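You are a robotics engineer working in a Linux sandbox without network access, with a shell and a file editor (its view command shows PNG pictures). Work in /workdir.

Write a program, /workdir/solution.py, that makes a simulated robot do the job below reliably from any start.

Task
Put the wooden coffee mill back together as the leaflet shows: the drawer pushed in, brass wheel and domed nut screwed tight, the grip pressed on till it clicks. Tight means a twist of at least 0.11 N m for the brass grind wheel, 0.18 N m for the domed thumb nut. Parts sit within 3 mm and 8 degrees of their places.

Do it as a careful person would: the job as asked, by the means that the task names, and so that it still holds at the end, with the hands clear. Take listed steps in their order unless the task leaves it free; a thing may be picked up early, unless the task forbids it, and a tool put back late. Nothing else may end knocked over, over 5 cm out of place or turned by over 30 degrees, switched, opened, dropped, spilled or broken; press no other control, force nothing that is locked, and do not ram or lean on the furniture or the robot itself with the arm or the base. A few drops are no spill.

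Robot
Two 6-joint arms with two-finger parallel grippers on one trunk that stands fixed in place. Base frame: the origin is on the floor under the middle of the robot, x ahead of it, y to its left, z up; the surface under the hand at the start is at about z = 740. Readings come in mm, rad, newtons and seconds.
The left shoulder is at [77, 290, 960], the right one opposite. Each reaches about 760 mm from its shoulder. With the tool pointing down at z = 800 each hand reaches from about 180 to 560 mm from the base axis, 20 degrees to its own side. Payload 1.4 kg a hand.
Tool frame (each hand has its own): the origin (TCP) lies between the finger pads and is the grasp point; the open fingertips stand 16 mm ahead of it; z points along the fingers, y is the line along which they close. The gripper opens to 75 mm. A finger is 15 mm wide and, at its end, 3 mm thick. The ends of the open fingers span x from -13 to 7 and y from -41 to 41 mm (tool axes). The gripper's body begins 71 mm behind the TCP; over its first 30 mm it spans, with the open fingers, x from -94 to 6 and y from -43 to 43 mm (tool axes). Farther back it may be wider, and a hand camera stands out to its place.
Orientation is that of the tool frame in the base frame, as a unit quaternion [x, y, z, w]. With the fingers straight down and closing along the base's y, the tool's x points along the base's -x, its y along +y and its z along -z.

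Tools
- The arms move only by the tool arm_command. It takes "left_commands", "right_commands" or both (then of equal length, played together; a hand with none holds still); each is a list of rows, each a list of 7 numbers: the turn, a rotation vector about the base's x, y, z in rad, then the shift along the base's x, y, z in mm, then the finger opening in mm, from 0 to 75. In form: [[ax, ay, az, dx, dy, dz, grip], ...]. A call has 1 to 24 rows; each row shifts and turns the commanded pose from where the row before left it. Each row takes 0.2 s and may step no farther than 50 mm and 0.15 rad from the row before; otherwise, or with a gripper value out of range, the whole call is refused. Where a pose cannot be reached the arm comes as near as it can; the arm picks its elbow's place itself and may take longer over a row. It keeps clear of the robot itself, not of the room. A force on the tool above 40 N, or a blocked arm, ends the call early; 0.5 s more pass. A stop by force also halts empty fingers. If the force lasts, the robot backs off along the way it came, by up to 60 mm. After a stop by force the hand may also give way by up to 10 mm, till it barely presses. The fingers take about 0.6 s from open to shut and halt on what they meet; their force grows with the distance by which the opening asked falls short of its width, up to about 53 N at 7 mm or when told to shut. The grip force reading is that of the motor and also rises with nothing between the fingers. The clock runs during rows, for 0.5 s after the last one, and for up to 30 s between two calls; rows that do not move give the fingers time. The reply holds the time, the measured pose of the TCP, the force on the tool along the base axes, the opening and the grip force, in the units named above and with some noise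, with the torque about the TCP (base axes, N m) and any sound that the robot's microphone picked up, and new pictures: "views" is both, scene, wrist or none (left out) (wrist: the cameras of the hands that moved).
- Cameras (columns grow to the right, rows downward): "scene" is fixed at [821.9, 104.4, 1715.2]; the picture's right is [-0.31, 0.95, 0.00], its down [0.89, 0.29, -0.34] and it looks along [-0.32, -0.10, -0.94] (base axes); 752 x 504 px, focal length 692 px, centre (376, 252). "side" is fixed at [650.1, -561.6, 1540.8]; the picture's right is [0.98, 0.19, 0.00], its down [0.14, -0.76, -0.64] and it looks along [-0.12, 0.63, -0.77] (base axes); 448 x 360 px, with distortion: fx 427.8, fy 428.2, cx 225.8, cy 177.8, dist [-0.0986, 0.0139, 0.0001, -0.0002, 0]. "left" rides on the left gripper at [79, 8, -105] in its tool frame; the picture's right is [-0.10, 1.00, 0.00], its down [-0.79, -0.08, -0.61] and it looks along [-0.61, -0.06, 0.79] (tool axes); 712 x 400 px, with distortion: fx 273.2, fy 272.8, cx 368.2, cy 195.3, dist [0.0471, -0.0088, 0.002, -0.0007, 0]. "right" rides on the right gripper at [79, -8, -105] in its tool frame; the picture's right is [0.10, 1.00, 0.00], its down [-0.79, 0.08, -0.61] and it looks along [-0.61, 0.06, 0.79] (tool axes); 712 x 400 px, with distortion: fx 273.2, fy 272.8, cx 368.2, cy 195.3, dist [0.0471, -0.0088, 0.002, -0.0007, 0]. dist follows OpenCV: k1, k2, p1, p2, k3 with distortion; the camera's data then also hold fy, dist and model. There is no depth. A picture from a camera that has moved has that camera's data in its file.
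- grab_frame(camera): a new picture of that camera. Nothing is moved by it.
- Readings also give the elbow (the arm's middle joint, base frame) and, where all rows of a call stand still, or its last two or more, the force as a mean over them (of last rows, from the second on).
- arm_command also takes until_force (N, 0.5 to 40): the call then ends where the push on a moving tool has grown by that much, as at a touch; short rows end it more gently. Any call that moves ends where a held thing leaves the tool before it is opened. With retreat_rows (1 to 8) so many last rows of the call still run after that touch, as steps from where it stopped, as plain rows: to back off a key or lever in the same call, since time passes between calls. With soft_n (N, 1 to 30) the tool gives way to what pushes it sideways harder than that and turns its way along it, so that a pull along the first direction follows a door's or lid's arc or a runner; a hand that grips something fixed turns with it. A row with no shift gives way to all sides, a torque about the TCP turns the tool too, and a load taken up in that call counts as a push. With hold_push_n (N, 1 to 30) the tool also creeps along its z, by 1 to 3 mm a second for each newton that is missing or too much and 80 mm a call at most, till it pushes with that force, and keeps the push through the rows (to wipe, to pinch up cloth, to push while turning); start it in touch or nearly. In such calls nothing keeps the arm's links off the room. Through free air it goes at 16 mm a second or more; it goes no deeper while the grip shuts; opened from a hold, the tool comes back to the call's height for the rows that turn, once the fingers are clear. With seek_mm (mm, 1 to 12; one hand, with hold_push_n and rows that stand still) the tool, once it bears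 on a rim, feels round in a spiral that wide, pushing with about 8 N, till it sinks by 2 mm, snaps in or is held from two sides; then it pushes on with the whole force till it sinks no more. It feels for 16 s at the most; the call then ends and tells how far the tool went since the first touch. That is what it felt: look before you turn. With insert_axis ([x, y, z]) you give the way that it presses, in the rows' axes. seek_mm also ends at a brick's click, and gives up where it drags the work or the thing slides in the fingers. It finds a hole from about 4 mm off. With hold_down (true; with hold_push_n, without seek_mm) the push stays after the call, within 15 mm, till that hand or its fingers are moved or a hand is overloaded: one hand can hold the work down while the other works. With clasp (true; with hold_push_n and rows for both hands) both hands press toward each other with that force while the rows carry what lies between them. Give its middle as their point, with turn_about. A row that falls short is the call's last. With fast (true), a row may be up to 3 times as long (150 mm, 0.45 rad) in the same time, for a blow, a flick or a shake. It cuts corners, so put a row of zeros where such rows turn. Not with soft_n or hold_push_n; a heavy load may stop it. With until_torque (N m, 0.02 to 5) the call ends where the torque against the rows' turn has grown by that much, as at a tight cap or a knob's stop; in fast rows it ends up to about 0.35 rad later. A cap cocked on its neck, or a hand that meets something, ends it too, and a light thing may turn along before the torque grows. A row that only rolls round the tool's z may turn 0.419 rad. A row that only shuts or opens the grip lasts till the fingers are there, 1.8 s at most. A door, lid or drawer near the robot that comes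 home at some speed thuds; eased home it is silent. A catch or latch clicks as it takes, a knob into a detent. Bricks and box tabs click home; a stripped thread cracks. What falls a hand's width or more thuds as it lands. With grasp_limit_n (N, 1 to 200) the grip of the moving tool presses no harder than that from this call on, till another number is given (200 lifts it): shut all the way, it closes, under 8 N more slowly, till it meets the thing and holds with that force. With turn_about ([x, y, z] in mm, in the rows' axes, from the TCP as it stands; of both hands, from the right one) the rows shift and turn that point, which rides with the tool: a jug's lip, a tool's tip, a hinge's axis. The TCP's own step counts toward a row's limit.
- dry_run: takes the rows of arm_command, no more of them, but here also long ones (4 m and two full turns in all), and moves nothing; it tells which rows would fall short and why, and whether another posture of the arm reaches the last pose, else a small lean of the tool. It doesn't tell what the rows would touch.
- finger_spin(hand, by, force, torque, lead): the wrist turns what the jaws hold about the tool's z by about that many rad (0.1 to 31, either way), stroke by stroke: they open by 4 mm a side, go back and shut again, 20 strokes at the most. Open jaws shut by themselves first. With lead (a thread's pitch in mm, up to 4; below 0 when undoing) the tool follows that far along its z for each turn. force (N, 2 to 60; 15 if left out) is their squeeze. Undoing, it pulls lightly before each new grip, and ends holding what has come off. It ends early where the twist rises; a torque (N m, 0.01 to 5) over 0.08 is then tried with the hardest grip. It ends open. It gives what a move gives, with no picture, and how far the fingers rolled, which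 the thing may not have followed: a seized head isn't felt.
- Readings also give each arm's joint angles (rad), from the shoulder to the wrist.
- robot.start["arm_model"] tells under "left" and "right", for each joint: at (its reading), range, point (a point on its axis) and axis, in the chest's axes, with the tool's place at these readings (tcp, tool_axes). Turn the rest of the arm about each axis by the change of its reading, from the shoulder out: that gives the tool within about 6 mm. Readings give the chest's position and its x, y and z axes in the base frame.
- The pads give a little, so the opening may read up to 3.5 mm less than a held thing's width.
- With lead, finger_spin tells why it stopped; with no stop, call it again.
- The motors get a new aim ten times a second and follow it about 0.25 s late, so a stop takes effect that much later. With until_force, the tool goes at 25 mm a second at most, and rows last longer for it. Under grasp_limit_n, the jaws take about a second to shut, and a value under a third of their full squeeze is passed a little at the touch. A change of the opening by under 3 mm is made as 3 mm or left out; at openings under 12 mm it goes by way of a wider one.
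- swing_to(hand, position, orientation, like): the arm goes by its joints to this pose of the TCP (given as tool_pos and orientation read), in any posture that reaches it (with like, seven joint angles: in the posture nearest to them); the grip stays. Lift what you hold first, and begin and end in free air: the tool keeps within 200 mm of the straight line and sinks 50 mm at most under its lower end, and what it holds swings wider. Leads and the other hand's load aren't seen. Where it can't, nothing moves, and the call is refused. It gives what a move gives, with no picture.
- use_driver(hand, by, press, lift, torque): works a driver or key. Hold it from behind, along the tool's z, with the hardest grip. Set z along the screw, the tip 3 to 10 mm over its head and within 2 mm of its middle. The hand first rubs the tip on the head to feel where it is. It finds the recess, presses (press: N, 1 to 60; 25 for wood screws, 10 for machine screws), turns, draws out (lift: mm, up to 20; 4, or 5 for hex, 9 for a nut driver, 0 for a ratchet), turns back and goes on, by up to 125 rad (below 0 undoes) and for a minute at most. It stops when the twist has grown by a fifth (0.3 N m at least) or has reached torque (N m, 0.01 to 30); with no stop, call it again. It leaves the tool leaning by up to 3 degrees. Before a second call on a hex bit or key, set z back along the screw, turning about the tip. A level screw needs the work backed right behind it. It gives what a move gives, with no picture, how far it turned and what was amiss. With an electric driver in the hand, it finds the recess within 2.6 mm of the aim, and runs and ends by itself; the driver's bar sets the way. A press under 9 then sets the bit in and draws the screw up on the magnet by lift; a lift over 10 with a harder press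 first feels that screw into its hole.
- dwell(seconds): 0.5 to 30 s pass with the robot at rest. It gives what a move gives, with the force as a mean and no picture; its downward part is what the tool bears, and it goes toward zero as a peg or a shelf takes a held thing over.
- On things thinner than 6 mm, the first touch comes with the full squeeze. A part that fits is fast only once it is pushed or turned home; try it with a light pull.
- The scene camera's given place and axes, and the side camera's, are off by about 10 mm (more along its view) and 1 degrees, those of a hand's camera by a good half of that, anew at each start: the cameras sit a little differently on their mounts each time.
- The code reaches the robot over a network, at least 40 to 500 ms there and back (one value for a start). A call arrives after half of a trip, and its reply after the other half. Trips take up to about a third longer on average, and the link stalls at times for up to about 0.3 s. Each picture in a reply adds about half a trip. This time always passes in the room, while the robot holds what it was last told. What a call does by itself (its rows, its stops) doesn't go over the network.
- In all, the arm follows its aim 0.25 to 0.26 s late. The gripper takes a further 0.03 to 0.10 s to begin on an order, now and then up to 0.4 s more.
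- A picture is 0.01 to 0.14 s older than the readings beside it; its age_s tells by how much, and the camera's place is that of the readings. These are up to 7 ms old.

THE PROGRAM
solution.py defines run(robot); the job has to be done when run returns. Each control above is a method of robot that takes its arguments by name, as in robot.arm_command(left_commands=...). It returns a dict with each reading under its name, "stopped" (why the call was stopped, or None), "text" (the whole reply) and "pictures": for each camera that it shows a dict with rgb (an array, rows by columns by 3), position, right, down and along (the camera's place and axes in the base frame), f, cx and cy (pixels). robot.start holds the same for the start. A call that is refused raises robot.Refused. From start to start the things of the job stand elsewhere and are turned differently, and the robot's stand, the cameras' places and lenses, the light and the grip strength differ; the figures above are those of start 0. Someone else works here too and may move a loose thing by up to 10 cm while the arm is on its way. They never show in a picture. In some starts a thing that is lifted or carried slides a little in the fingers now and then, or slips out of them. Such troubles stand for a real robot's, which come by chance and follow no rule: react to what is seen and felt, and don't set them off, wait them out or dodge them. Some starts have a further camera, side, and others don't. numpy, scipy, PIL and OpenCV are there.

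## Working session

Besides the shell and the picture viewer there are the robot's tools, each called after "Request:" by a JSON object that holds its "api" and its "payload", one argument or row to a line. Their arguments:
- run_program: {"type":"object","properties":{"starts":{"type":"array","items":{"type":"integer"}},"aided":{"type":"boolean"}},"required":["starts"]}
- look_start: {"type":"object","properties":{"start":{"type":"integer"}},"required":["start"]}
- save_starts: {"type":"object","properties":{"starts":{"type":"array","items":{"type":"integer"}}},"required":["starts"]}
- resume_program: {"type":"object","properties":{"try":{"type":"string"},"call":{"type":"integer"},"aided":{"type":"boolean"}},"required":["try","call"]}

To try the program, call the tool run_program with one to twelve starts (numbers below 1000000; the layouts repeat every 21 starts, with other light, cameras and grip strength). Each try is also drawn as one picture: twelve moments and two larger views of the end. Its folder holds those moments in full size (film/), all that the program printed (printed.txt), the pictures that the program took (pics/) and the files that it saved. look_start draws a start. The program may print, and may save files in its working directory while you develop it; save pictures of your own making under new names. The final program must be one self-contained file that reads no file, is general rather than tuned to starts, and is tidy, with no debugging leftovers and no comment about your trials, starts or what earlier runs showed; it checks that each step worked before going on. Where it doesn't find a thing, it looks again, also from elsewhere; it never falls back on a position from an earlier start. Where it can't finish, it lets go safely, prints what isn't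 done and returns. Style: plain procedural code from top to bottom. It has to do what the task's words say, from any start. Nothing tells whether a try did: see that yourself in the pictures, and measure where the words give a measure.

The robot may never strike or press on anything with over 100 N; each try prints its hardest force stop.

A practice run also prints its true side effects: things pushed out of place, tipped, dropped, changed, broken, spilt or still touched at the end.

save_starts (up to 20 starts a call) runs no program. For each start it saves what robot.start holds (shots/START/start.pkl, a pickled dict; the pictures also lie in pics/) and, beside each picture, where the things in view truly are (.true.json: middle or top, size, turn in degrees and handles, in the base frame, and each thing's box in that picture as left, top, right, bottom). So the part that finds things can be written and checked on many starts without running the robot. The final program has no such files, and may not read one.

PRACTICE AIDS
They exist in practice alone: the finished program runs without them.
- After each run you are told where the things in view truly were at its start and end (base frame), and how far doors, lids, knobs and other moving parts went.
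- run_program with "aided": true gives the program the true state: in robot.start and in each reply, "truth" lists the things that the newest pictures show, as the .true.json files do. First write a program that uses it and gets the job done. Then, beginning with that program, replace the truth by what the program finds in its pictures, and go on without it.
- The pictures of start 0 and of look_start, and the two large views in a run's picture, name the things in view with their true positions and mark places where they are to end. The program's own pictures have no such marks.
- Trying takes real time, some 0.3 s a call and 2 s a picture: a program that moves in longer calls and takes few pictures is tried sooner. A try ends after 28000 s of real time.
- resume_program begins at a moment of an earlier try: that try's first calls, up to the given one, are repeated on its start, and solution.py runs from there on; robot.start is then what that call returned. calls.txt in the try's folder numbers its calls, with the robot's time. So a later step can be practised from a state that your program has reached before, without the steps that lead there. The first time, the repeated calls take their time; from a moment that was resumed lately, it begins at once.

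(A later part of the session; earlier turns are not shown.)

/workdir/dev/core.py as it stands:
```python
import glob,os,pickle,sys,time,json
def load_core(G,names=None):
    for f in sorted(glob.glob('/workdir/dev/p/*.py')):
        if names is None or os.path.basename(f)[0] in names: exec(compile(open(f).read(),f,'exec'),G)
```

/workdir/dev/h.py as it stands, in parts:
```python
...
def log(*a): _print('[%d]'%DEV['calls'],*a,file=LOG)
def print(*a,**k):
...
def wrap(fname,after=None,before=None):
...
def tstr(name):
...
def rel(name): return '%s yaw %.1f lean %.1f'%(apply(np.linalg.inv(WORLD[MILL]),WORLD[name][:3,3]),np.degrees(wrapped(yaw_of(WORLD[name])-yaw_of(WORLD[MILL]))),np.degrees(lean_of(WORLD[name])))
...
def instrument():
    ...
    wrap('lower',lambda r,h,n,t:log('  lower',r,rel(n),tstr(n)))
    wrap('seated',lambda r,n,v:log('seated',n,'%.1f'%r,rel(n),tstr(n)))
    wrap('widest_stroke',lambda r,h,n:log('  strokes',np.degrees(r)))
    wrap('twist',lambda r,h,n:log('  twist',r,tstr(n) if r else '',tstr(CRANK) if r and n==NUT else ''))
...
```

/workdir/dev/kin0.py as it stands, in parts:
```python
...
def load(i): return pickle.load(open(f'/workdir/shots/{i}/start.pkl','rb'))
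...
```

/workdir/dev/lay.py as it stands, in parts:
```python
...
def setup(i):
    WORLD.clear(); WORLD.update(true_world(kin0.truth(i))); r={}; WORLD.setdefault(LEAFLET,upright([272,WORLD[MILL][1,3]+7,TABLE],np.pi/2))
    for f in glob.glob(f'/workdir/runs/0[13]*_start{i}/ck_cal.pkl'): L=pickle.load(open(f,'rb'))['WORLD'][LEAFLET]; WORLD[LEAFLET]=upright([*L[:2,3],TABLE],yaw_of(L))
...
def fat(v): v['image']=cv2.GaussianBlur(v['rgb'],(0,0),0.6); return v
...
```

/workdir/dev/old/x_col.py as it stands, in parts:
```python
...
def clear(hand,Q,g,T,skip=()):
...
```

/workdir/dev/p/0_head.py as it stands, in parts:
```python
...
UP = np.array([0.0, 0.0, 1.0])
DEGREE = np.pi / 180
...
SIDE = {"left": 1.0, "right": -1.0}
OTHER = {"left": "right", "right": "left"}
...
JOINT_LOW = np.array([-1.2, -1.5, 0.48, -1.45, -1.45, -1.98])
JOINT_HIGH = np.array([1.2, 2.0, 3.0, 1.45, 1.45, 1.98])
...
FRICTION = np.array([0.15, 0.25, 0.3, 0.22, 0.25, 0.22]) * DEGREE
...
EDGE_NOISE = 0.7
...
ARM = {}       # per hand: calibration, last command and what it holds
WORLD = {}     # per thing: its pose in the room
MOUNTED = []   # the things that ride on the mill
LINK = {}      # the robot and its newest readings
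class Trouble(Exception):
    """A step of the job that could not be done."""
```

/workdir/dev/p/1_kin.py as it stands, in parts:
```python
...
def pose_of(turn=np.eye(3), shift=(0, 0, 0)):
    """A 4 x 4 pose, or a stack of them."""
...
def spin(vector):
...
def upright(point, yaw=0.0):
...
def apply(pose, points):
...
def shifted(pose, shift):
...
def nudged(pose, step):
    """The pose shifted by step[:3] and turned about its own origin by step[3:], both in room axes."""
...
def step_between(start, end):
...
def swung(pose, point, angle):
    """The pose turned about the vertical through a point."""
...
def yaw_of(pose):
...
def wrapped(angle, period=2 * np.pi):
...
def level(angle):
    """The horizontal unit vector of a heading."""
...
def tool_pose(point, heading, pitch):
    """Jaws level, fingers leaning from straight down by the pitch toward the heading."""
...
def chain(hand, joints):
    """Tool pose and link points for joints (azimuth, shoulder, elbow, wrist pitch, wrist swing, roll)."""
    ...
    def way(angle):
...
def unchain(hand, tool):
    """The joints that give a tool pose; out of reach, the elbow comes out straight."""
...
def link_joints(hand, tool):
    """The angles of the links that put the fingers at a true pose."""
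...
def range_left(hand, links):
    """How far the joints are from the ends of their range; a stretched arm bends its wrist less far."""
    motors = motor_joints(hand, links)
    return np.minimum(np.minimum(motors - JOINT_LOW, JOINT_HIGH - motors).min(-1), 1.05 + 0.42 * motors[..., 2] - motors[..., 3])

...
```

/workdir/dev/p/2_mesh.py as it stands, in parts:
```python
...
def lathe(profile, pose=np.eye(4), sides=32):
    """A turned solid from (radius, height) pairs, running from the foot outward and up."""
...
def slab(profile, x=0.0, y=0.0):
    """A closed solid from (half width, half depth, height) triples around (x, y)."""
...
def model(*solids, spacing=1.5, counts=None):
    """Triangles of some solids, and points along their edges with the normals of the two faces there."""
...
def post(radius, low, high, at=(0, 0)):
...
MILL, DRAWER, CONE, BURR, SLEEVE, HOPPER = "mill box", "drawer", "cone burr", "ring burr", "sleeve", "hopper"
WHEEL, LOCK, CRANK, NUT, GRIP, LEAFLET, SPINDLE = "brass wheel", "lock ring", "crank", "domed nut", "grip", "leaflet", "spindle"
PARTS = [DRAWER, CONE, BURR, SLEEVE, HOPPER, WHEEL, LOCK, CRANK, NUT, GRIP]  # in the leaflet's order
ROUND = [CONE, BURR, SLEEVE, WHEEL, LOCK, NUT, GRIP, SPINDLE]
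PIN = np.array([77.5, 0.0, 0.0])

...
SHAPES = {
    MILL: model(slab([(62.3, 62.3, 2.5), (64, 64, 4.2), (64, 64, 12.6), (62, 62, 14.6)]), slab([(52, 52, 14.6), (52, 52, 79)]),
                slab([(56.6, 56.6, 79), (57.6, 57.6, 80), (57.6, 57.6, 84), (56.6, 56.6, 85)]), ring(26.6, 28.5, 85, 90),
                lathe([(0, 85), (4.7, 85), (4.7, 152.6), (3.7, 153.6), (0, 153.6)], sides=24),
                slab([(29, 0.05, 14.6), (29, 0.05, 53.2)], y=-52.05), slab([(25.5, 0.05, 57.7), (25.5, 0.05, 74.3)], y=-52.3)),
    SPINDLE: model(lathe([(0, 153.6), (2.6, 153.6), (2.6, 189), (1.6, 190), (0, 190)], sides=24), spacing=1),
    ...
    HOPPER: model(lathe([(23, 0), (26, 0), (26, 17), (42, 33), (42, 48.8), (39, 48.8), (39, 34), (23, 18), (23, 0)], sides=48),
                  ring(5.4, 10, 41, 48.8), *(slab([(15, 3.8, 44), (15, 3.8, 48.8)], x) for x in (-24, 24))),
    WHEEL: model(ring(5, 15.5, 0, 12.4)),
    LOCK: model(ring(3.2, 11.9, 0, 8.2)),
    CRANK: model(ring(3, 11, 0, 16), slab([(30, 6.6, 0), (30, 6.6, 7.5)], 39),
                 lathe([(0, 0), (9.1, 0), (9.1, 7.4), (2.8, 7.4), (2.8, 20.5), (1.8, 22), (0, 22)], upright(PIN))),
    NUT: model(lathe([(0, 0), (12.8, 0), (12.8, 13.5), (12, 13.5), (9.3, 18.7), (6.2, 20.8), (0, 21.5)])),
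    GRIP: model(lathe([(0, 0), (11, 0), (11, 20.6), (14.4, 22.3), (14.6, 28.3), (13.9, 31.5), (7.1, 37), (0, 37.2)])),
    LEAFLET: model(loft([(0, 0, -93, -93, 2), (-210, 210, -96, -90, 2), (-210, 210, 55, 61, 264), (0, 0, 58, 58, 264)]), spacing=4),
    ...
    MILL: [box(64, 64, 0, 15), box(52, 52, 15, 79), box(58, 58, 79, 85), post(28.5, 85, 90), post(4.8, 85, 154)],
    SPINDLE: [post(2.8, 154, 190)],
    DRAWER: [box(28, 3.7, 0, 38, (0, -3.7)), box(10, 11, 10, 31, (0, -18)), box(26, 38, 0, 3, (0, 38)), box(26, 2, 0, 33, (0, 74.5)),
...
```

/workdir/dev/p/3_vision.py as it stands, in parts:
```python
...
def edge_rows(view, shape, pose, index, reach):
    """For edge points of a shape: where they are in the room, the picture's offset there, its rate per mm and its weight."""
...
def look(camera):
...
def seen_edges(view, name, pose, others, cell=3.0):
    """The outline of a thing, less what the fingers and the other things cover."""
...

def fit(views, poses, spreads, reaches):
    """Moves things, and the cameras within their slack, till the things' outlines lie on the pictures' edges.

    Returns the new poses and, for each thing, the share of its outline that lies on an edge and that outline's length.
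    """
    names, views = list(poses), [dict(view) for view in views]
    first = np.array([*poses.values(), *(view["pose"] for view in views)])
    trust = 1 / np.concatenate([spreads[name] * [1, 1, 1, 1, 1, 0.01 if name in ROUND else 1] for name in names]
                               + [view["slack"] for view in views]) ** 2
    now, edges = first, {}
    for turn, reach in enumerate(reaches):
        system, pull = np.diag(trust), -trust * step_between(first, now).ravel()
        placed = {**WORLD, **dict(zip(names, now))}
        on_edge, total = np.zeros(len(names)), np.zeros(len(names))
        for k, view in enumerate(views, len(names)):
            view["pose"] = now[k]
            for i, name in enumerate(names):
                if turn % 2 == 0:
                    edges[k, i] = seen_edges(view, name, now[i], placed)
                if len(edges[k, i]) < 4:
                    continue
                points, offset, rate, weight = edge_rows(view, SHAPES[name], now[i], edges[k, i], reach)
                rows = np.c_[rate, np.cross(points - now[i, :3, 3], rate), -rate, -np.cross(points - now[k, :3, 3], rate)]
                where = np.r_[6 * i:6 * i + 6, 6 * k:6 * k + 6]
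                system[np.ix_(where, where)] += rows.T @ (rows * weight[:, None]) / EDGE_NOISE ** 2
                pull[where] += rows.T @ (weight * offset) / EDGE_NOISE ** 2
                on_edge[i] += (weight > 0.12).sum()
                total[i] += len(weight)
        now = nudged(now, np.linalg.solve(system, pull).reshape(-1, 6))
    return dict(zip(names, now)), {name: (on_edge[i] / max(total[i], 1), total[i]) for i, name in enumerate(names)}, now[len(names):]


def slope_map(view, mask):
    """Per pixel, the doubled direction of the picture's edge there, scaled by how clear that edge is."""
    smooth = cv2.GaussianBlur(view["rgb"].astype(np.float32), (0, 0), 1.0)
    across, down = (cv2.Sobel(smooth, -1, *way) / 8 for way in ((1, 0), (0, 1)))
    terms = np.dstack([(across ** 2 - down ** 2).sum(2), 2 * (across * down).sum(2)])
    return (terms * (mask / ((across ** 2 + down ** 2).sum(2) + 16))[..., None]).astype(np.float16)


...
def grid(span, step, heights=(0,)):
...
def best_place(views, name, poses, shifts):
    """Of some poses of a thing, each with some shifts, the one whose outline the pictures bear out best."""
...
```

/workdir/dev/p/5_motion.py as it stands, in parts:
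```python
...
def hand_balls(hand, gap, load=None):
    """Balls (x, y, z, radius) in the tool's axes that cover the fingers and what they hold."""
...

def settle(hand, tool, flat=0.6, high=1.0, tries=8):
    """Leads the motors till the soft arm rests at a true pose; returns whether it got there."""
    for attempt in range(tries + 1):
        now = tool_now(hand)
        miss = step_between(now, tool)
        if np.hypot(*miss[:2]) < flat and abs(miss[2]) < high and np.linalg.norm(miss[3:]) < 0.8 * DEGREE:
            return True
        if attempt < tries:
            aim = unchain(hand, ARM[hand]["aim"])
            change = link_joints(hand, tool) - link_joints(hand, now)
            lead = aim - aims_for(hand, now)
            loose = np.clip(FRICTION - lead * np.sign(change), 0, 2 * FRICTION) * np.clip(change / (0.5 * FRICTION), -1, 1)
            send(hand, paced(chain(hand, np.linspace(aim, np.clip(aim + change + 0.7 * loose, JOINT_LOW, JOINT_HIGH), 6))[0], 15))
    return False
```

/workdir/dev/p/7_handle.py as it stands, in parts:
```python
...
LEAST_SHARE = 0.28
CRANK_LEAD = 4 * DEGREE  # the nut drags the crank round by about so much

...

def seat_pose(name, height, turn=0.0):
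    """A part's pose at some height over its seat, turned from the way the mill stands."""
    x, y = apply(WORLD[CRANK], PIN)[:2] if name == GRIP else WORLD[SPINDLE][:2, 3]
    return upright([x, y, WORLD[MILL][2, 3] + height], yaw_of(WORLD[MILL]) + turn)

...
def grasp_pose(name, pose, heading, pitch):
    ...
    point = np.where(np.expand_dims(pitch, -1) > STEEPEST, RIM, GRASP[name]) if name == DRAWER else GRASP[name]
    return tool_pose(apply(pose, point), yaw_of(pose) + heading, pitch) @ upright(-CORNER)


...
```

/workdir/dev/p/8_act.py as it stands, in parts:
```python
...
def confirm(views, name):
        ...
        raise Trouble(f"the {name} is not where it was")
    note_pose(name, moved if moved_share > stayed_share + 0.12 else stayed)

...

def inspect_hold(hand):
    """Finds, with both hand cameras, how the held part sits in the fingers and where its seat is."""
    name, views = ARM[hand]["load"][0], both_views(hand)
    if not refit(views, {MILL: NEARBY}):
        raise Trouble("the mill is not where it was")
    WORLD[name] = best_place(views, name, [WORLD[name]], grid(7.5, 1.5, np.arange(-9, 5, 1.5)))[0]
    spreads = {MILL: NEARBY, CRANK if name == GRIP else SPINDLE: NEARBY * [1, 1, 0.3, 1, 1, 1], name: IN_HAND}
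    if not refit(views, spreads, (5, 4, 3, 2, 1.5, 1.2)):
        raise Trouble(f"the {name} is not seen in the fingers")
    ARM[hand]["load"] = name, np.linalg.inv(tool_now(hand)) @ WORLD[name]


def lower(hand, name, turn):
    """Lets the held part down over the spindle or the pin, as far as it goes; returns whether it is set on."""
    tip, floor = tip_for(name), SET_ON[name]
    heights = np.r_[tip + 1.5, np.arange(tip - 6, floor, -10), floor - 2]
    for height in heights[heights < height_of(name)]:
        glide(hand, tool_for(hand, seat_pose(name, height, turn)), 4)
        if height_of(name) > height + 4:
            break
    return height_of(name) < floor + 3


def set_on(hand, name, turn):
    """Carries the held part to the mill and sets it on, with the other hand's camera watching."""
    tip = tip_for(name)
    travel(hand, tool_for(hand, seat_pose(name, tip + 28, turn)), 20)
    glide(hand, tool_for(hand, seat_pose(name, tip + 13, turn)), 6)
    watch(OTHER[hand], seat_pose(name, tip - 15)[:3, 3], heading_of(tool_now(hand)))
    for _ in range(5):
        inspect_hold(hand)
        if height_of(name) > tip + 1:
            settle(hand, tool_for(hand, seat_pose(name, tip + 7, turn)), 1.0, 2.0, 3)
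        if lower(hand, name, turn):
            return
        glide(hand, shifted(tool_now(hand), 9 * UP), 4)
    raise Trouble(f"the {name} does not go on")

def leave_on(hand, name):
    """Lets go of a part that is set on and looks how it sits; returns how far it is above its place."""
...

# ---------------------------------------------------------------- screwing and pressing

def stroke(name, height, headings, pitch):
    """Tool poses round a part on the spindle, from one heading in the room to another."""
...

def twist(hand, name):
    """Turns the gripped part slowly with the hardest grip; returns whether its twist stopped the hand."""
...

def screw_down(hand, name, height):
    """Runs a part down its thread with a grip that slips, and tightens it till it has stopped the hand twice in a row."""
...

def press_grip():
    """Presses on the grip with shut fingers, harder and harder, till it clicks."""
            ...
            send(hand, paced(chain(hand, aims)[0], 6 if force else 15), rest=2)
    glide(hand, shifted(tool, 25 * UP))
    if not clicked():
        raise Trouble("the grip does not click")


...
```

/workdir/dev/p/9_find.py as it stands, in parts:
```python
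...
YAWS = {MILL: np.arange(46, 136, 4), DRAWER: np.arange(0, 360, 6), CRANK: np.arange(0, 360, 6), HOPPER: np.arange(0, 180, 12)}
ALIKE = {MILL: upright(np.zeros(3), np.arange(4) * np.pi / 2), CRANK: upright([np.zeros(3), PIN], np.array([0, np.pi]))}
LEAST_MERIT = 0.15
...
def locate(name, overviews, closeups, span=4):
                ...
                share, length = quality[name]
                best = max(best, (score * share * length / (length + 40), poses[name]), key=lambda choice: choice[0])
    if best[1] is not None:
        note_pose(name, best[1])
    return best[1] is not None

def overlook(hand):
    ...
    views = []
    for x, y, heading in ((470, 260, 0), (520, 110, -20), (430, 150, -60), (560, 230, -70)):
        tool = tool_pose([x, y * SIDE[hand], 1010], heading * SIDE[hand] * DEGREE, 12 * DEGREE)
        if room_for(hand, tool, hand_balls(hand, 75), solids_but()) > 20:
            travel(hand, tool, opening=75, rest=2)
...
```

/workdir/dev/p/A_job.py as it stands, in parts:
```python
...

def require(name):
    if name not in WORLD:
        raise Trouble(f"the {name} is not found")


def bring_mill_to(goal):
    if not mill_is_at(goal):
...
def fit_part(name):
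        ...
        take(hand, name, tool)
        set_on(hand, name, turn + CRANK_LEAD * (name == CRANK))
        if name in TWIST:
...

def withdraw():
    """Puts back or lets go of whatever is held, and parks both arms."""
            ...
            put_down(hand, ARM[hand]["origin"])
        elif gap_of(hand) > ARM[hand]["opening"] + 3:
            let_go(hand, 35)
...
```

```bash
cd /workdir/dev; python3 - <<'E'
from lay import *
for S in (1,2,4,5,9,15):
  for ck in ('cal','sleeve'):
    f='/workdir/runs/041_start%d/ck_%s.pkl'%(S,ck)
    if not os.path.exists(f): continue
    c=pickle.load(open(f,'rb')); W=c['WORLD']; T=c['DEV']['truth']
    print(S,ck,[(n[:4],round(np.degrees(yaw_of(W[n])),1),T[n]['yaw']) for n in (MILL,HOPPER,CRANK,DRAWER)])
E
grep -h "seated hopper\|take hopper" ../runs/041*/log.txt | cut -c1-150; cd ../runs/041_start1;  python3 ../../dev/tile.py 2 0.7 1 $(ls ov_*c258* | tail -1) $(ls ov_*c268* | tail -2) $(ls ov_*c286* | head -1)
```

```text
1 cal [('mill', np.float64(87.4), 87.0), ('hopp', np.float64(89.6), 90.0), ('cran', np.float64(65.5), 66.0), ('draw', np.float64(21.4), 21.0)]
1 sleeve [('mill', np.float64(87.7), 87.0), ('hopp', np.float64(90.5), 90.0), ('cran', np.float64(65.6), 66.0), ('draw', np.float64(87.7), 87.0)]
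2 cal [('mill', np.float64(80.6), 80.0), ('hopp', np.float64(107.9), 107.0), ('cran', np.float64(98.1), 98.0), ('draw', np.float64(13.5), 12.0)]
4 cal [('mill', np.float64(94.9), 95.0), ('hopp', np.float64(90.3), 91.0), ('cran', np.float64(91.0), 91.0), ('draw', np.float64(21.9), 22.0)]
4 sleeve [('mill', np.float64(89.2), 90.0), ('hopp', np.float64(89.4), 90.0), ('cran', np.float64(91.0), 91.0), ('draw', np.float64(89.2), 90.0)]
5 cal [('mill', np.float64(79.1), 79.0), ('hopp', np.float64(63.2), 76.0), ('cran', np.float64(94.3), 94.0), ('draw', np.float64(-16.7), -17.0)]
5 sleeve [('mill', np.float64(78.6), 79.0), ('hopp', np.float64(62.4), 76.0), ('cran', np.float64(94.2), 94.0), ('draw', np.float64(78.6), 79.0)]
9 cal [('mill', np.float64(82.1), 82.0), ('hopp', np.float64(83.2), 83.0), ('cran', np.float64(97.5), 98.0), ('draw', np.float64(28.8), 28.0)]
9 sleeve [('mill', np.float64(82.4), 82.0), ('hopp', np.float64(83.5), 83.0), ('cran', np.float64(97.5), 98.0), ('draw', np.float64(82.4), 83.0)]
15 cal [('mill', np.float64(104.6), 105.0), ('hopp', np.float64(109.8), 110.0), ('cran', np.float64(85.1), 85.0), ('draw', np.float64(12.4), 12.0)]
15 sleeve [('mill', np.float64(104.3), 104.0), ('hopp', np.float64(110.1), 110.0), ('cran', np.float64(85.2), 85.0), ('draw', np.float64(104.3), 104.0)]
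[256] take hopper right hd 76 p 37 [ 432.  -251.5  740. ] cpu 55
[287] seated hopper 0.2 [ 0.1 -0.7 91.2] yaw 4.7 lean 0.4 TRUE hopper [ 0.1 -1.  91. ] yaw 6.0 tilt 0 | mill [520. -18.] 87.0 0
[270] take hopper left hd -55 p 52 [ 446.3 -228.5  740. ] cpu 56
[337] take hopper left hd -57 p 52 [ 447.1 -229.9  740. ] cpu 59
[408] take hopper left hd -59 p 52 [ 447.3 -231.3  740. ] cpu 62
[446] seated hopper 2.1 [-0.8 -1.3 93.1] yaw -5.8 lean 0.1 TRUE hopper [-0.2 -1.  91. ] yaw -6.0 tilt 0 | mill [464.  -3.] 104.0 0
[282] take hopper right hd 74 p 40 [ 462.9 -222.6  740. ] cpu 59
[319] seated hopper -0.1 [ 1.3 -0.9 90.9] yaw 4.3 lean 0.2 TRUE hopper [ 1. -1. 91.] yaw 4.0 tilt 0 | mill [465.   9.] 90.0 0
[253] take hopper right hd 48 p 40 [ 452.2 -260.3  740. ] cpu 61
[285] seated hopper 0.5 [-0.  -0.7 91.5] yaw 2.3 lean 0.2 TRUE hopper [ 0.  0. 91.] yaw 4.0 tilt 0 | mill [455.   5.] 79.0 0
[278] take hopper right hd 68 p 40 [ 470.9 -230.7  740. ] cpu 62
[312] seated hopper 0.6 [ 1.3  1.5 91.6] yaw 3.7 lean 0.5 TRUE hopper [ 0.  0. 91.] yaw 4.0 tilt 0 | mill [468. -20.] 82.0 0
```

View /workdir/v/a.png

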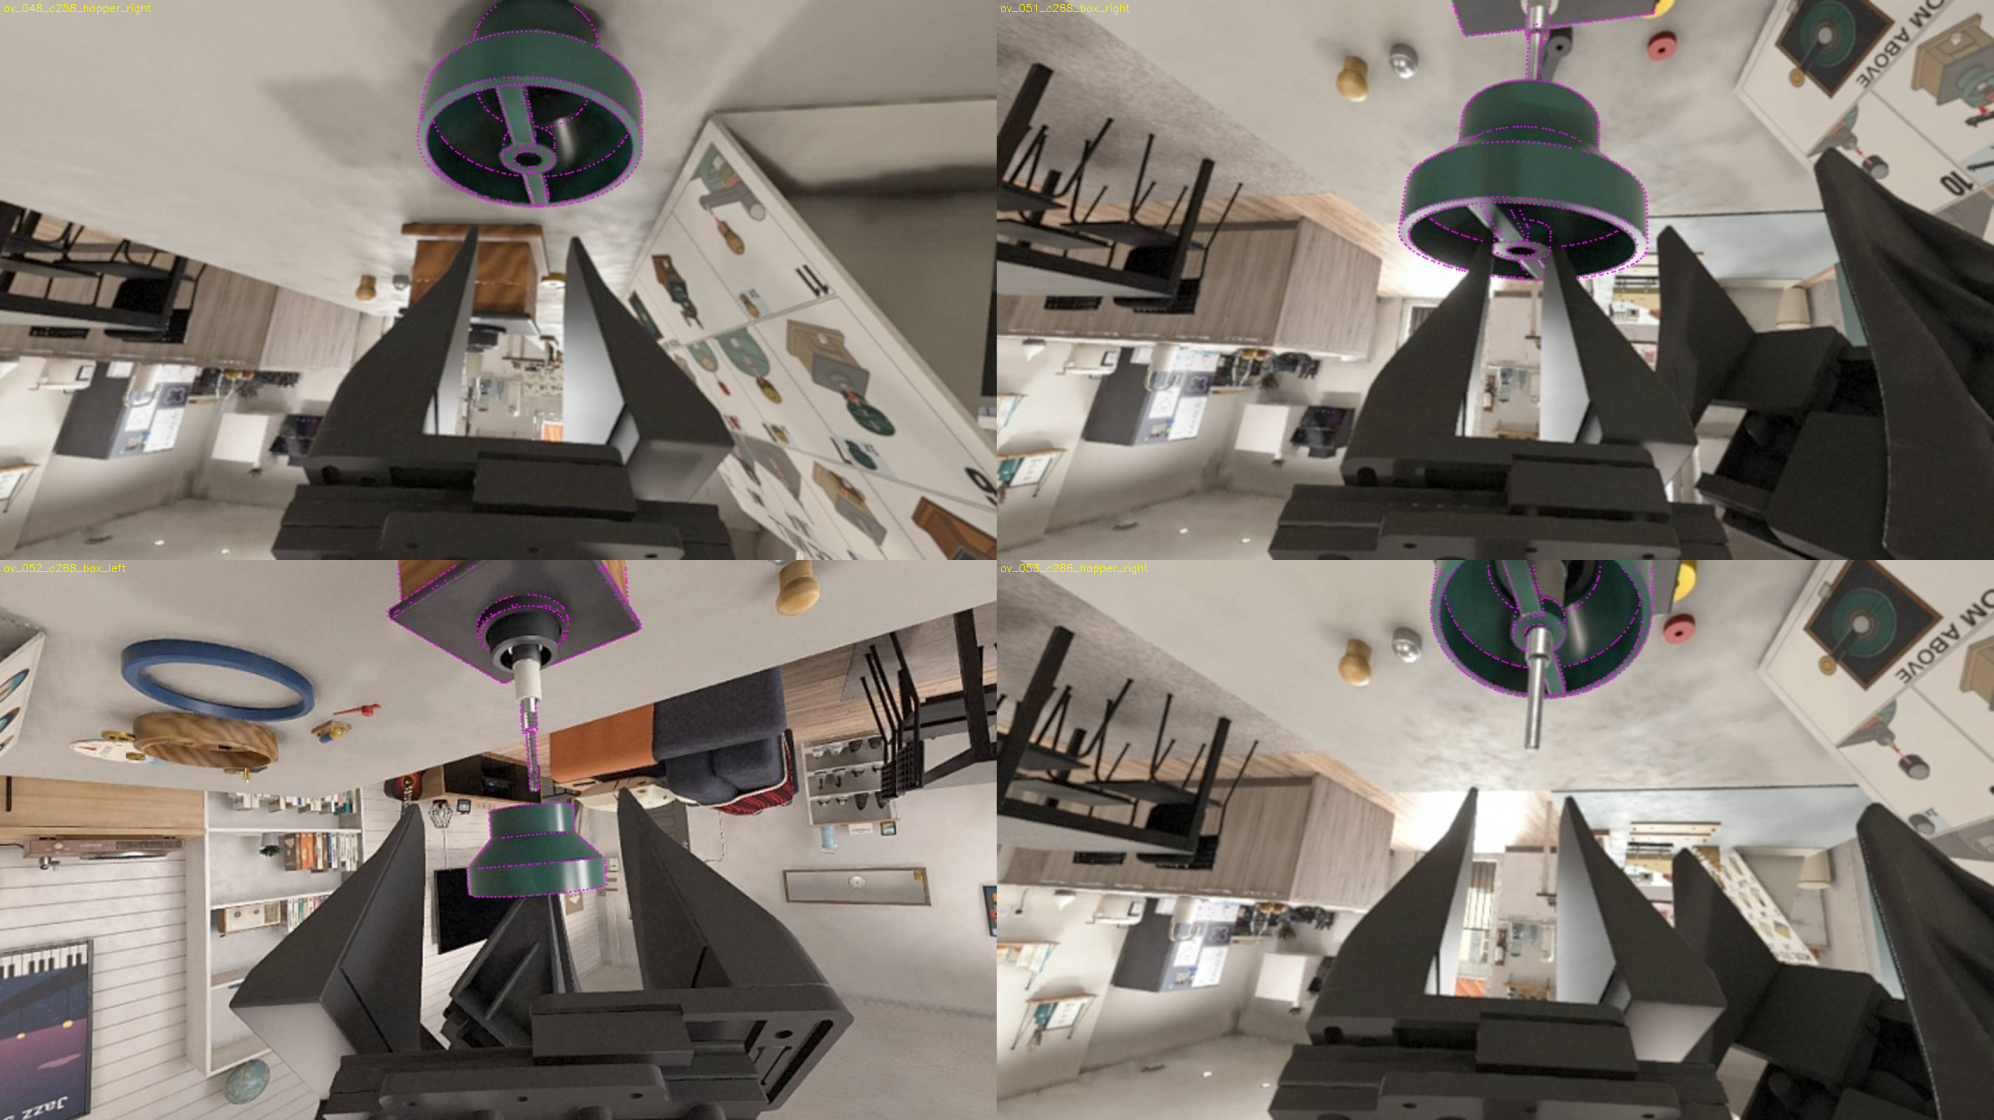

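```bash
cd /workdir/dev; cat > ed.py <<'E'
def sub(f,a,b,n=1):
    f='/workdir/dev/'+f; s=open(f).read(); assert a in s,(f,a); open(f,'w').write(s.replace(a,b) if n==0 else s.replace(a,b,n))
def span(f,a,b,new):
    f='/workdir/dev/'+f; s=open(f).read(); i=s.index(a); j=s.index(b,i) if b else len(s); open(f,'w').write(s[:i]+new+s[j:])
E
python3 - <<'E'
from ed import *
sub('p/2_mesh.py','''WHEEL, LOCK, CRANK, NUT, GRIP, LEAFLET, SPINDLE = "brass wheel", "lock ring", "crank", "domed nut", "grip", "leaflet", "spindle"
''','''WHEEL, LOCK, CRANK, NUT, GRIP, LEAFLET = "brass wheel", "lock ring", "crank", "domed nut", "grip", "leaflet"
SPINDLE, PIN, SPOKES = "spindle", "crank pin", "hopper spokes"
''')
sub('p/2_mesh.py','GRIP, SPINDLE]\nPIN = np.array([77.5, 0.0, 0.0])','''GRIP, SPINDLE, PIN]
THROW = np.array([77.5, 0.0, 0.0])
PIN_PROFILE = [(0, 0), (9.1, 0), (9.1, 7.4), (2.8, 7.4), (2.8, 20.5), (1.8, 22), (0, 22)]
SPOKE_SOLIDS = [slab([(15, 3.8, 44), (15, 3.8, 48.8)], x) for x in (-24, 24)]''')
sub('p/2_mesh.py','''*(slab([(15, 3.8, 44), (15, 3.8, 48.8)], x) for x in (-24, 24))),
''','''*SPOKE_SOLIDS),
    SPOKES: model(*SPOKE_SOLIDS),
''')
sub('p/2_mesh.py','''39),
                 lathe([(0, 0), (9.1, 0), (9.1, 7.4), (2.8, 7.4), (2.8, 20.5), (1.8, 22), (0, 22)], upright(PIN))),
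''','''39), lathe(PIN_PROFILE, upright(THROW))),
    PIN: model(lathe(PIN_PROFILE), spacing=1),
''')
sub('p/2_mesh.py','PIN[:2]','THROW[:2]',0)
sub('p/2_mesh.py','SPINDLE: [post(2.8, 154, 190)],','SPINDLE: [post(2.8, 154, 190)], PIN: [],')
sub('p/9_find.py','[np.zeros(3), PIN]','[np.zeros(3), THROW]')
span('p/3_vision.py','def fit(','def slope_map','''def fit(views, poses, spreads, reaches):
    """Moves things, and the cameras within their slack, till the things' outlines lie on the pictures' edges.

    What is mounted goes along with the mill. Returns the new poses, for each thing the share of its outline that lies
    on an edge and that outline's length, and the cameras' poses.
    """
    names, views = list(poses), [dict(view) for view in views]
    members = [(i, name, np.eye(4)) for i, name in enumerate(names)]
    members += [(names.index(MILL), name, np.linalg.inv(WORLD[MILL]) @ WORLD[name]) for name in MOUNTED if MILL in poses and name not in poses]
    first = np.array([*poses.values(), *(view["pose"] for view in views)])
    trust = 1 / np.concatenate([spreads[name] * [1, 1, 1, 1, 1, 0.01 if name in ROUND else 1] for name in names]
                               + [view["slack"] for view in views]) ** 2
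    now, edges = first, {}
    for turn, reach in enumerate(reaches):
        if turn == 2 and HOPPER in poses:
            i = names.index(HOPPER)
            now[i] = first[i] = best_turn(views[:3], SPOKES, now[i])
        system, pull = np.diag(trust), -trust * step_between(first, now).ravel()
        placed = {**WORLD, **{name: now[i] @ relative for i, name, relative in members}}
        on_edge, total = np.zeros(len(names)), np.zeros(len(names))
        for k, view in enumerate(views, len(names)):
            view["pose"] = now[k]
            for i, name, _ in members:
                if turn % 2 == 0:
                    edges[k, name] = seen_edges(view, name, placed[name], placed)
                if len(edges[k, name]) < 4:
                    continue
                points, offset, rate, weight = edge_rows(view, SHAPES[name], placed[name], edges[k, name], reach)
                rows = np.c_[rate, np.cross(points - now[i, :3, 3], rate), -rate, -np.cross(points - now[k, :3, 3], rate)]
                where = np.r_[6 * i:6 * i + 6, 6 * k:6 * k + 6]
                system[np.ix_(where, where)] += rows.T @ (rows * weight[:, None]) / EDGE_NOISE ** 2
                pull[where] += rows.T @ (weight * offset) / EDGE_NOISE ** 2
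                on_edge[i] += (weight > 0.12).sum()
                total[i] += len(weight)
        now = nudged(now, np.linalg.solve(system, pull).reshape(-1, 6))
    return dict(zip(names, now)), {name: (on_edge[i] / max(total[i], 1), total[i]) for i, name in enumerate(names)}, now[len(names):]


''')
s=open('p/3_vision.py').read()
s=s.rstrip('\n')+'''


def best_turn(views, name, pose):
    """The turn of a thing about its own axis that the pictures bear out best."""
    return best_place(views, name, pose @ upright(np.zeros(3), np.arange(-24, 25, 1.5) * DEGREE), np.zeros((1, 3)))[0]


'''
open('p/3_vision.py','w').write(s)
sub('p/1_kin.py','''    return np.minimum(np.minimum(motors - JOINT_LOW, JOINT_HIGH - motors).min(-1), 1.05 + 0.42 * motors[..., 2] - motors[..., 3])''',
'''    return np.min([(motors - JOINT_LOW).min(-1), (JOINT_HIGH - motors).min(-1), 0.4 * (motors[..., 2] - 0.6),
                   1.05 + 0.42 * motors[..., 2] - motors[..., 3]], axis=0)''')
sub('p/1_kin.py','''a stretched arm bends its wrist less far."""''','''a stretched arm is unsteady and bends its wrist less far."""''')
span('p/5_motion.py','def settle',None,'''def settle(hand, tool, flat=0.6, high=1.0, tries=8):
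    """Leads the motors till the soft arm rests at a true pose; returns whether it got there."""
    gain, last = np.ones(6), np.zeros(6)
    for attempt in range(tries + 1):
        now = tool_now(hand)
        miss = step_between(now, tool)
        if np.hypot(*miss[:2]) < flat and abs(miss[2]) < high and np.linalg.norm(miss[3:]) < 0.8 * DEGREE:
            return True
        if attempt < tries:
            aim = unchain(hand, ARM[hand]["aim"])
            change = link_joints(hand, tool) - link_joints(hand, now)
            lead = aim - aims_for(hand, now)
            loose = np.clip(FRICTION - lead * np.sign(change), 0, 2 * FRICTION) * np.clip(change / (0.5 * FRICTION), -1, 1)
            gain, last = np.where(change * last < 0, 0.65 * gain, np.minimum(1.2 * gain, 1)), change
            goal = np.clip(aim + gain * (change + 0.7 * loose), JOINT_LOW, JOINT_HIGH)
            send(hand, paced(chain(hand, np.linspace(aim, goal, 6))[0], 15))
    return False


''')
E
cat > t31.py <<'E'
from lay import *
for S in (1,4,5,9,15):
    for f in sorted(glob.glob('/workdir/runs/041_start%d/fit_*.pkl'%S)):
        D=pickle.load(open(f,'rb'))
        if HOPPER in D['poses']:
            WORLD.clear(); WORLD.update(D['WORLD']); ARM.update(D['ARM']); MOUNTED[:]=D['MOUNTED']; V=[fat(v) for v in D['views']]
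            r=fit(V,D['poses'],{n:IN_HAND if n==HOPPER else NEARBY for n in D['poses']},REACHES)
            print(S,f[-16:],D['by'],'prior %.1f old %.1f new %.1f'%tuple(np.degrees(yaw_of(p[HOPPER])) for p in (D['poses'],D['result'][0],r[0])),{n:np.round(q,2).tolist() for n,q in r[1].items()})
E
python3 t31.py | cut -c1-190 | awk 'NR<20'
```

```text
1 t_258_hopper.pkl confirm prior 90.5 old 90.5 new 90.4 {'hopper': [0.74, 526.0]}
1 /fit_268_box.pkl inspect_hold prior 87.4 old 89.3 new 94.8 {'mill box': [0.78, 498.0], 'spindle': [0.97, 59.0], 'hopper': [0.76, 639.0]}
1 t_286_hopper.pkl seated prior 87.5 old 92.4 new 92.9 {'hopper': [0.79, 685.0]}
4 t_284_hopper.pkl confirm prior 92.4 old 89.6 new 89.6 {'hopper': [0.76, 543.0]}
4 /fit_298_box.pkl inspect_hold prior 89.4 old 89.3 new 89.3 {'mill box': [0.87, 162.0], 'spindle': [1.0, 62.0], 'hopper': [0.79, 679.0]}
4 t_318_hopper.pkl seated prior 89.4 old 93.8 new 94.0 {'hopper': [0.84, 600.0]}
5 t_255_hopper.pkl confirm prior 77.5 old 76.0 new 76.0 {'hopper': [0.79, 538.0]}
5 /fit_266_box.pkl inspect_hold prior 78.7 old 81.2 new 86.1 {'mill box': [0.78, 473.0], 'spindle': [0.81, 59.0], 'hopper': [0.78, 683.0]}
5 t_284_hopper.pkl seated prior 78.1 old 80.5 new 83.1 {'hopper': [0.83, 717.0]}
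9 t_280_hopper.pkl confirm prior 83.5 old 83.3 new 83.3 {'hopper': [0.81, 529.0]}
9 /fit_292_box.pkl inspect_hold prior 82.4 old 84.0 new 87.3 {'mill box': [0.78, 392.0], 'spindle': [0.98, 59.0], 'hopper': [0.82, 713.0]}
9 t_311_hopper.pkl seated prior 81.9 old 85.7 new 85.7 {'hopper': [0.82, 636.0]}
15 t_274_hopper.pkl confirm prior 125.3 old 123.9 new 109.8 {'hopper': [0.7, 478.0]}
15 /fit_285_box.pkl inspect_hold prior 104.7 old 102.0 new 77.5 {'mill box': [0.8, 158.0], 'spindle': [0.91, 75.0], 'hopper': [0.71, 521.0]}
15 /fit_301_box.pkl inspect_hold prior 104.4 old 103.2 new 103.4 {'mill box': [0.65, 348.0], 'spindle': [0.95, 37.0], 'hopper': [0.74, 631.0]}
15 /fit_307_box.pkl inspect_hold prior 104.6 old 104.7 new 104.5 {'mill box': [0.61, 351.0], 'spindle': [0.93, 43.0], 'hopper': [0.74, 628.0]}
15 /fit_313_box.pkl inspect_hold prior 104.6 old 104.7 new 104.4 {'mill box': [0.61, 348.0], 'spindle': [0.95, 41.0], 'hopper': [0.74, 628.0]}
15 /fit_319_box.pkl inspect_hold prior 105.2 old 104.9 new 104.8 {'mill box': [0.62, 359.0], 'spindle': [0.98, 40.0], 'hopper': [0.77, 626.0]}
15 t_333_hopper.pkl confirm prior 109.8 old 107.6 new 107.7 {'hopper': [0.75, 458.0]}
```

```bash
cd /workdir/dev; python3 - <<'E'
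from ed import *
sub('p/3_vision.py','''        if turn == 2 and HOPPER in poses:
            i = names.index(HOPPER)
            now[i] = first[i] = best_turn(views[:3], SPOKES, now[i])
''','')
sub('p/3_vision.py','np.arange(-24, 25, 1.5) * DEGREE','np.arange(-20, 21) * DEGREE')
sub('p/7_handle.py','''def seat_pose(name, height, turn=0.0):
    """A part's pose at some height over its seat, turned from the way the mill stands."""
    x, y = apply(WORLD[CRANK], PIN)[:2] if name == GRIP else WORLD[SPINDLE][:2, 3]
''','''def note_seen(views, name, pose):
    """Notes where pictures from above show a thing; the hopper's spokes alone tell how it is turned."""
    note_pose(name, best_turn(views[:3], SPOKES, pose) if name == HOPPER else pose)


def axle_for(name):
    return PIN if name == GRIP else SPINDLE


def turn_of(name):
    return yaw_of(np.linalg.inv(WORLD[MILL]) @ WORLD[name])


def seat_pose(name, height, turn=0.0):
    """A part's pose at some height over its seat, turned from the way the mill stands."""
    x, y = WORLD.get(axle_for(name), WORLD[MILL] @ upright(THROW))[:2, 3]
''')
sub('p/7_handle.py','''    return tool_pose(apply(pose, point), yaw_of(pose) + heading, pitch) @ upright(-CORNER)
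''','''    tool = tool_pose(apply(pose, point), yaw_of(pose) + heading, pitch) @ upright(-CORNER)
    if name in (MILL, DRAWER):
        return tool
    # Steep pads lie mostly ahead of their corner, flat ones behind it; a round part belongs in their middle.
    return shifted(tool, np.expand_dims(-5 / np.tan(2 * pitch), -1) * level(yaw_of(pose) + heading))
''')
sub('p/7_handle.py','CRANK_LEAD = 4 * DEGREE','CRANK_DROOP = pose_of(spin([0, 3.5 * DEGREE, 0]))  # till the nut holds it level\nCRANK_LEAD = 5 * DEGREE')
sub('p/8_act.py','    note_pose(name, moved if moved_share','    note_seen(views, name, moved if moved_share')
span('p/8_act.py','def inspect_hold','def set_on','''def inspect_hold(hand):
    """Finds, with both hand cameras, how the held part sits in the fingers and where its seat is."""
    name, views = ARM[hand]["load"][0], both_views(hand)
    if not refit(views, {MILL: NEARBY}):
        raise Trouble("the mill is not where it was")
    WORLD[name] = best_place(views, name, [WORLD[name]], grid(7.5, 1.5, np.arange(-9, 5, 1.5)))[0]
    spreads = {MILL: NEARBY, name: IN_HAND}
    if height_of(name) > tip_for(name):
        spreads[axle_for(name)] = NEARBY * [1, 1, 0.3, 1, 1, 1]
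    if not refit(views, spreads, (5, 4, 3, 2, 1.5, 1.2)):
        raise Trouble(f"the {name} is not seen in the fingers")
    ARM[hand]["load"] = name, np.linalg.inv(tool_now(hand)) @ WORLD[name]


def feel_in(hand, name, turn, radius):
    """Moves a part that has caught on an edge round in a circle, with a light push."""
    tool, share = tool_for(hand, seat_pose(name, height_of(name) - 8, turn)), np.linspace(0, 1, 40)
    widths = radius * np.minimum(1, 5 * np.minimum(share, 1 - share))
    follow(hand, shifted(tool, widths[:, None] * level(3 * np.pi * share)), 2.5)


def lower(hand, name, turn):
    """Lets the held part down over the spindle or the pin, as far as it goes; returns whether it is set on."""
    tip, floor = tip_for(name), SET_ON[name]
    heights = np.r_[tip + 1.5, np.arange(tip - 6, floor, -10), floor - 2]
    for height in heights[heights < height_of(name)]:
        glide(hand, tool_for(hand, seat_pose(name, height, turn)), 4)
        for radius in (2.5, 4, 5.5):
            if height_of(name) > height + 4.5:
                feel_in(hand, name, turn, radius)
        if height_of(name) > height + 4.5:
            break
    return height_of(name) < floor + 3


''')
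span('p/8_act.py','def leave_on','# ---------------------------------------------------------------- screwing','''def rise_from(hand, name):
    """Lets go of a part on the mill, lifts the fingers over the spindle and looks how the part sits."""
    let_go(hand, max(WORLD[MILL][2, 3] + 205 - apply(tool_now(hand), CORNER)[2], 28))
    find_seated(both_views(hand), name)


def find_seated(views, name):
    """Finds how high a part sits on the spindle or the pin, and how it is turned."""
    refit(views, {MILL: NEARBY})
    pose = seat_pose(name, HOME[name], turn_of(name))
    if name == CRANK:
        pose = best_turn(views, CRANK, pose if NUT in MOUNTED else pose @ CRANK_DROOP)
    WORLD[name] = best_place(views, name, [pose], np.arange(-2, tip_for(name) - HOME[name] + 3)[:, None] * UP)[0]
    if not refit(views, {MILL: NEARBY, name: np.r_[0.7, 0.7, 2, DEGREE, DEGREE, 3 * DEGREE]}, (4, 3, 2, 1.5, 1.2)):
        raise Trouble(f"the {name} is not seen on the mill")
    note_seen(views, name, WORLD[name])


def leave_on(hand, name, turn):
    """Lets go of a part that is set on; one that is not round is taken again and turned till it points the right way."""
    MOUNTED.append(name)
    for tries_left in (2, 1, 0):
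        tool = tool_now(hand)
        rise_from(hand, name)
        miss = wrapped(turn - turn_of(name))
        if name in ROUND or abs(miss) < 2.5 * DEGREE or not tries_left:
            return
        glide(hand, shifted(tool, 6 * UP), 10)
        glide(hand, tool, 3)
        shut_on(hand, name, WIDTH[name])
        tool = swung(tool_now(hand), WORLD[SPINDLE][:3, 3], miss)
        glide(hand, tool, 3)
        settle(hand, tool, 2.0, 3.0, 2)
        WORLD[name] = swung(WORLD[name], WORLD[SPINDLE][:3, 3], miss)


''')
span('p/8_act.py','def stroke','def twist','''def stroke(name, headings, pitch):
    """Tool poses round a part on the spindle, from one heading in the room to another."""
    return grasp_pose(name, seat_pose(name, height_of(name) + 1), np.linspace(*headings, 30) - yaw_of(WORLD[MILL]), pitch)


def widest_stroke(name):
    """The hand that best turns a part on the spindle, its pitch and the two headings between which it does."""
    seat, choices = seat_pose(name, HOME[name] + 1), []
    for hand in SIDE:
        easy = ease_of(hand, name, seat, (0, 12, 45)) - 1000 * (range_left(hand, link_joints(hand, grasp_pose(name, seat, HEADINGS, PITCHES))) < 0.15)
        for steps in range(8, 22):
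            span = np.min([np.roll(easy, step, axis=1) for step in range(steps + 1)], axis=0) - 100 * abs(PITCHES - 0.6) + 4 * steps
            row, column = np.unravel_index(span.argmax(), span.shape)
            first = wrapped(HEADINGS[row, column] + yaw_of(WORLD[MILL]))
            choices.append((span.max(), hand, PITCHES[row, column], first, first - steps * HEADINGS[0, 1]))
    if max(choices)[0] < 0:
        raise Trouble(f"no hand has room to turn the {name}")
    return max(choices)[1:]


''')
span('p/8_act.py','def screw_down','def press_grip','''def screw_down(name):
    """Runs a part down its thread with a grip that slips, and tightens it till it has stopped the hand twice in a row."""
    hand, pitch, first, last = widest_stroke(name)
    park(OTHER[hand])
    travel(hand, shifted(stroke(name, (first, last), pitch)[15], 42 * UP), opening=WIDTH[name] + 12, rest=2)
    find_seated([look(hand)], name)
    glide(hand, stroke(name, (first, last), pitch)[15], 8)
    stops = 0
    for _ in range(50):
        follow(hand, stroke(name, (heading_of(tool_now(hand)), first), pitch), opening=WIDTH[name] + 12)
        near = height_of(name) < HOME[name] + 1.5
        end = first - 20 * DEGREE if stops else last + 22 * DEGREE * near
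        follow(hand, stroke(name, (first, end), pitch), opening=0, grasp_limit_n=9)
        if gap_of(hand) < WIDTH[name] - 6:
            raise Trouble(f"the fingers have slid off the {name}")
        stops = stops + 1 if near and twist(hand, name) else 0
        if stops == 2:
            break
        WORLD[name] = seat_pose(name, max(height_of(name) - THREAD_PITCH[name] * (first - end) / (2 * np.pi), HOME[name]))
    rise_from(hand, name)
    if stops < 2:
        raise Trouble(f"the {name} does not get tight")
    if name == NUT:
        find_seated(both_views(hand) + [look("scene")], CRANK)
        WORLD[PIN] = WORLD[CRANK] @ upright(THROW)
        MOUNTED.append(PIN)


''')
sub('p/8_act.py','''    glide(hand, shifted(tool, 25 * UP))
    if not clicked():
        raise Trouble("the grip does not click")
''','''    glide(hand, shifted(tool, 25 * UP), rest=2)
    if not clicked():
        raise Trouble("the grip does not click")
    find_seated(both_views(hand), GRIP)
''')
span('p/A_job.py','''        set_on(hand, name, turn + CRANK_LEAD''','def withdraw','''        turn += CRANK_LEAD * (name == CRANK)
        set_on(hand, name, turn)
        if name in TWIST:
            start_thread(hand)
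        leave_on(hand, name, turn)
    if name in TWIST:
        screw_down(name)
    if name == GRIP:
        press_grip()
    if height_of(name) > HOME[name] + 2.5:
        raise Trouble(f"the {name} has not gone down to its place")


''')
sub('p/A_job.py','elif gap_of(hand) > ARM[hand]["opening"] + 3:','elif ARM[hand]["opening"] == 0:')
sub('p/9_find.py','''                best = max(best, (score * share * length / (length + 40), poses[name]), key=lambda choice: choice[0])
    if best[1] is not None:
        note_pose(name, best[1])
''','''                best = max(best, (score * share * length / (length + 40), poses[name], views), key=lambda choice: choice[0])
    if best[1] is not None:
        note_seen(best[2], name, best[1])
''')
sub('h.py',"    wrap('seated',lambda r,n,v:log('seated',n,'%.1f'%r,rel(n),tstr(n)))","    wrap('find_seated',lambda r,v,n:log('seated',n,'%.1f'%(height_of(n)-HOME[n]),rel(n),tstr(n)))\n    wrap('feel_in',lambda r,h,n,t,rad:log('  feel',rad,rel(n)))")
sub('h.py',"lambda r,h,n:log('  strokes',np.degrees(r)))","lambda r,n:log('  strokes',r[0],np.degrees(r[1:])))")
E
cat > t32.py <<'E'
from lay import *
c=pickle.load(open('/workdir/runs/041_start4/ck_cal.pkl','rb')); ARM.update(c['ARM']); WORLD.update(c['WORLD']); LINK['reading']=c['reading']
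for p in (12,18,24):
  for x,y,hd in ((470,260,0),(520,110,-20),(430,150,-60),(560,230,-70),(380,250,0),(380,120,0),(470,330,-40),(560,330,-70),(430,200,-30),(350,150,-20)):
    print((p,x,y,hd),[[int(room_for(h,tool_pose([x,y*SIDE[h],z],hd*SIDE[h]*DEGREE,p*DEGREE),hand_balls(h,75),solids_but())) for h in SIDE] for z in (970,1010)])
E
python3 t32.py
```

```text
(12, 470, 260, 0) [[32, 50], [-100, 14]]
(12, 520, 110, -20) [[-100, -100], [-100, -100]]
(12, 430, 150, -60) [[29, 46], [-100, 11]]
(12, 560, 230, -70) [[-100, -100], [-100, -100]]
(12, 380, 250, 0) [[60, 72], [28, 40]]
(12, 380, 120, 0) [[46, 59], [12, 26]]
(12, 470, 330, -40) [[21, 39], [-100, -100]]
(12, 560, 330, -70) [[-100, -100], [-100, -100]]
(12, 430, 200, -30) [[44, 59], [10, 26]]
(12, 350, 150, -20) [[51, 52], [28, 40]]
(18, 470, 260, 0) [[61, 67], [32, 49]]
(18, 520, 110, -20) [[-100, -100], [-100, -100]]
(18, 430, 150, -60) [[55, 69], [21, 37]]
(18, 560, 230, -70) [[-100, -100], [-100, -100]]
(18, 380, 250, 0) [[67, 59], [54, 65]]
(18, 380, 120, 0) [[49, 50], [38, 50]]
(18, 470, 330, -40) [[45, 61], [10, 27]]
(18, 560, 330, -70) [[-100, -100], [-100, -100]]
(18, 430, 200, -30) [[74, 79], [41, 56]]
(18, 350, 150, -20) [[37, 38], [54, 65]]
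(24, 470, 260, 0) [[75, 79], [61, 66]]
(24, 520, 110, -20) [[24, 33], [-100, 10]]
(24, 430, 150, -60) [[74, 78], [47, 62]]
(24, 560, 230, -70) [[-100, -100], [-100, -100]]
(24, 380, 250, 0) [[55, 46], [80, 76]]
(24, 380, 120, 0) [[33, 34], [64, 69]]
(24, 470, 330, -40) [[67, 72], [35, 51]]
(24, 560, 330, -70) [[-100, -100], [-100, -100]]
(24, 430, 200, -30) [[83, 82], [71, 76]]
(24, 350, 150, -20) [[22, 23], [61, 62]]
```

```bash
cd /workdir/dev; python3 - <<'E'
from ed import *
sub('p/8_act.py','''        WORLD[PIN] = WORLD[CRANK] @ upright(THROW)
        MOUNTED.append(PIN)
''','')
sub('p/A_job.py','''    require(name)
    if name not in MOUNTED:
        ease''','''    require(name)
    if name == GRIP and PIN not in MOUNTED:
        WORLD[PIN] = WORLD[CRANK] @ upright(THROW)
        MOUNTED.append(PIN)
    if name not in MOUNTED:
        ease''')
sub('p/9_find.py','((470, 260, 0), (520, 110, -20), (430, 150, -60), (560, 230, -70))','((470, 330, -40), (470, 260, 0), (400, 120, 0), (420, 170, -70))')
sub('p/9_find.py','12 * DEGREE)\n        if room_for','24 * DEGREE)\n        if room_for')
sub('lay.py',"WORLD.setdefault(LEAFLET","WORLD[SPINDLE]=WORLD[MILL]; MOUNTED[:]=[SPINDLE]; WORLD.setdefault(LEAFLET")
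E
python3 - <<'E'
import sys; sys.path.insert(0,'/workdir/dev')
from lay import *
for S in (1,5,15):
    c=pickle.load(open('/workdir/runs/041_start%d/ck_hopper.pkl'%S,'rb')); ARM.update(c['ARM']); WORLD.update(c['WORLD']); LINK['reading']=c['reading']; MOUNTED[:]=c['MOUNTED']
    WORLD[WHEEL]=seat_pose(WHEEL,150); t=time.time(); r=widest_stroke(WHEEL); print(r[0],np.degrees(r[1:]),time.time()-t)
E
./mk.sh p/*.py h.py e22.py; rm -rf ../runs/0[0-2]*/pics
```

```text
right [ 34.   77.7 -17.3] 0.37058496475219727
right [ 34.   88.2 -16.8] 0.45038509368896484
right [ 34.   89.4 -15.6] 0.4728834629058838
built
```

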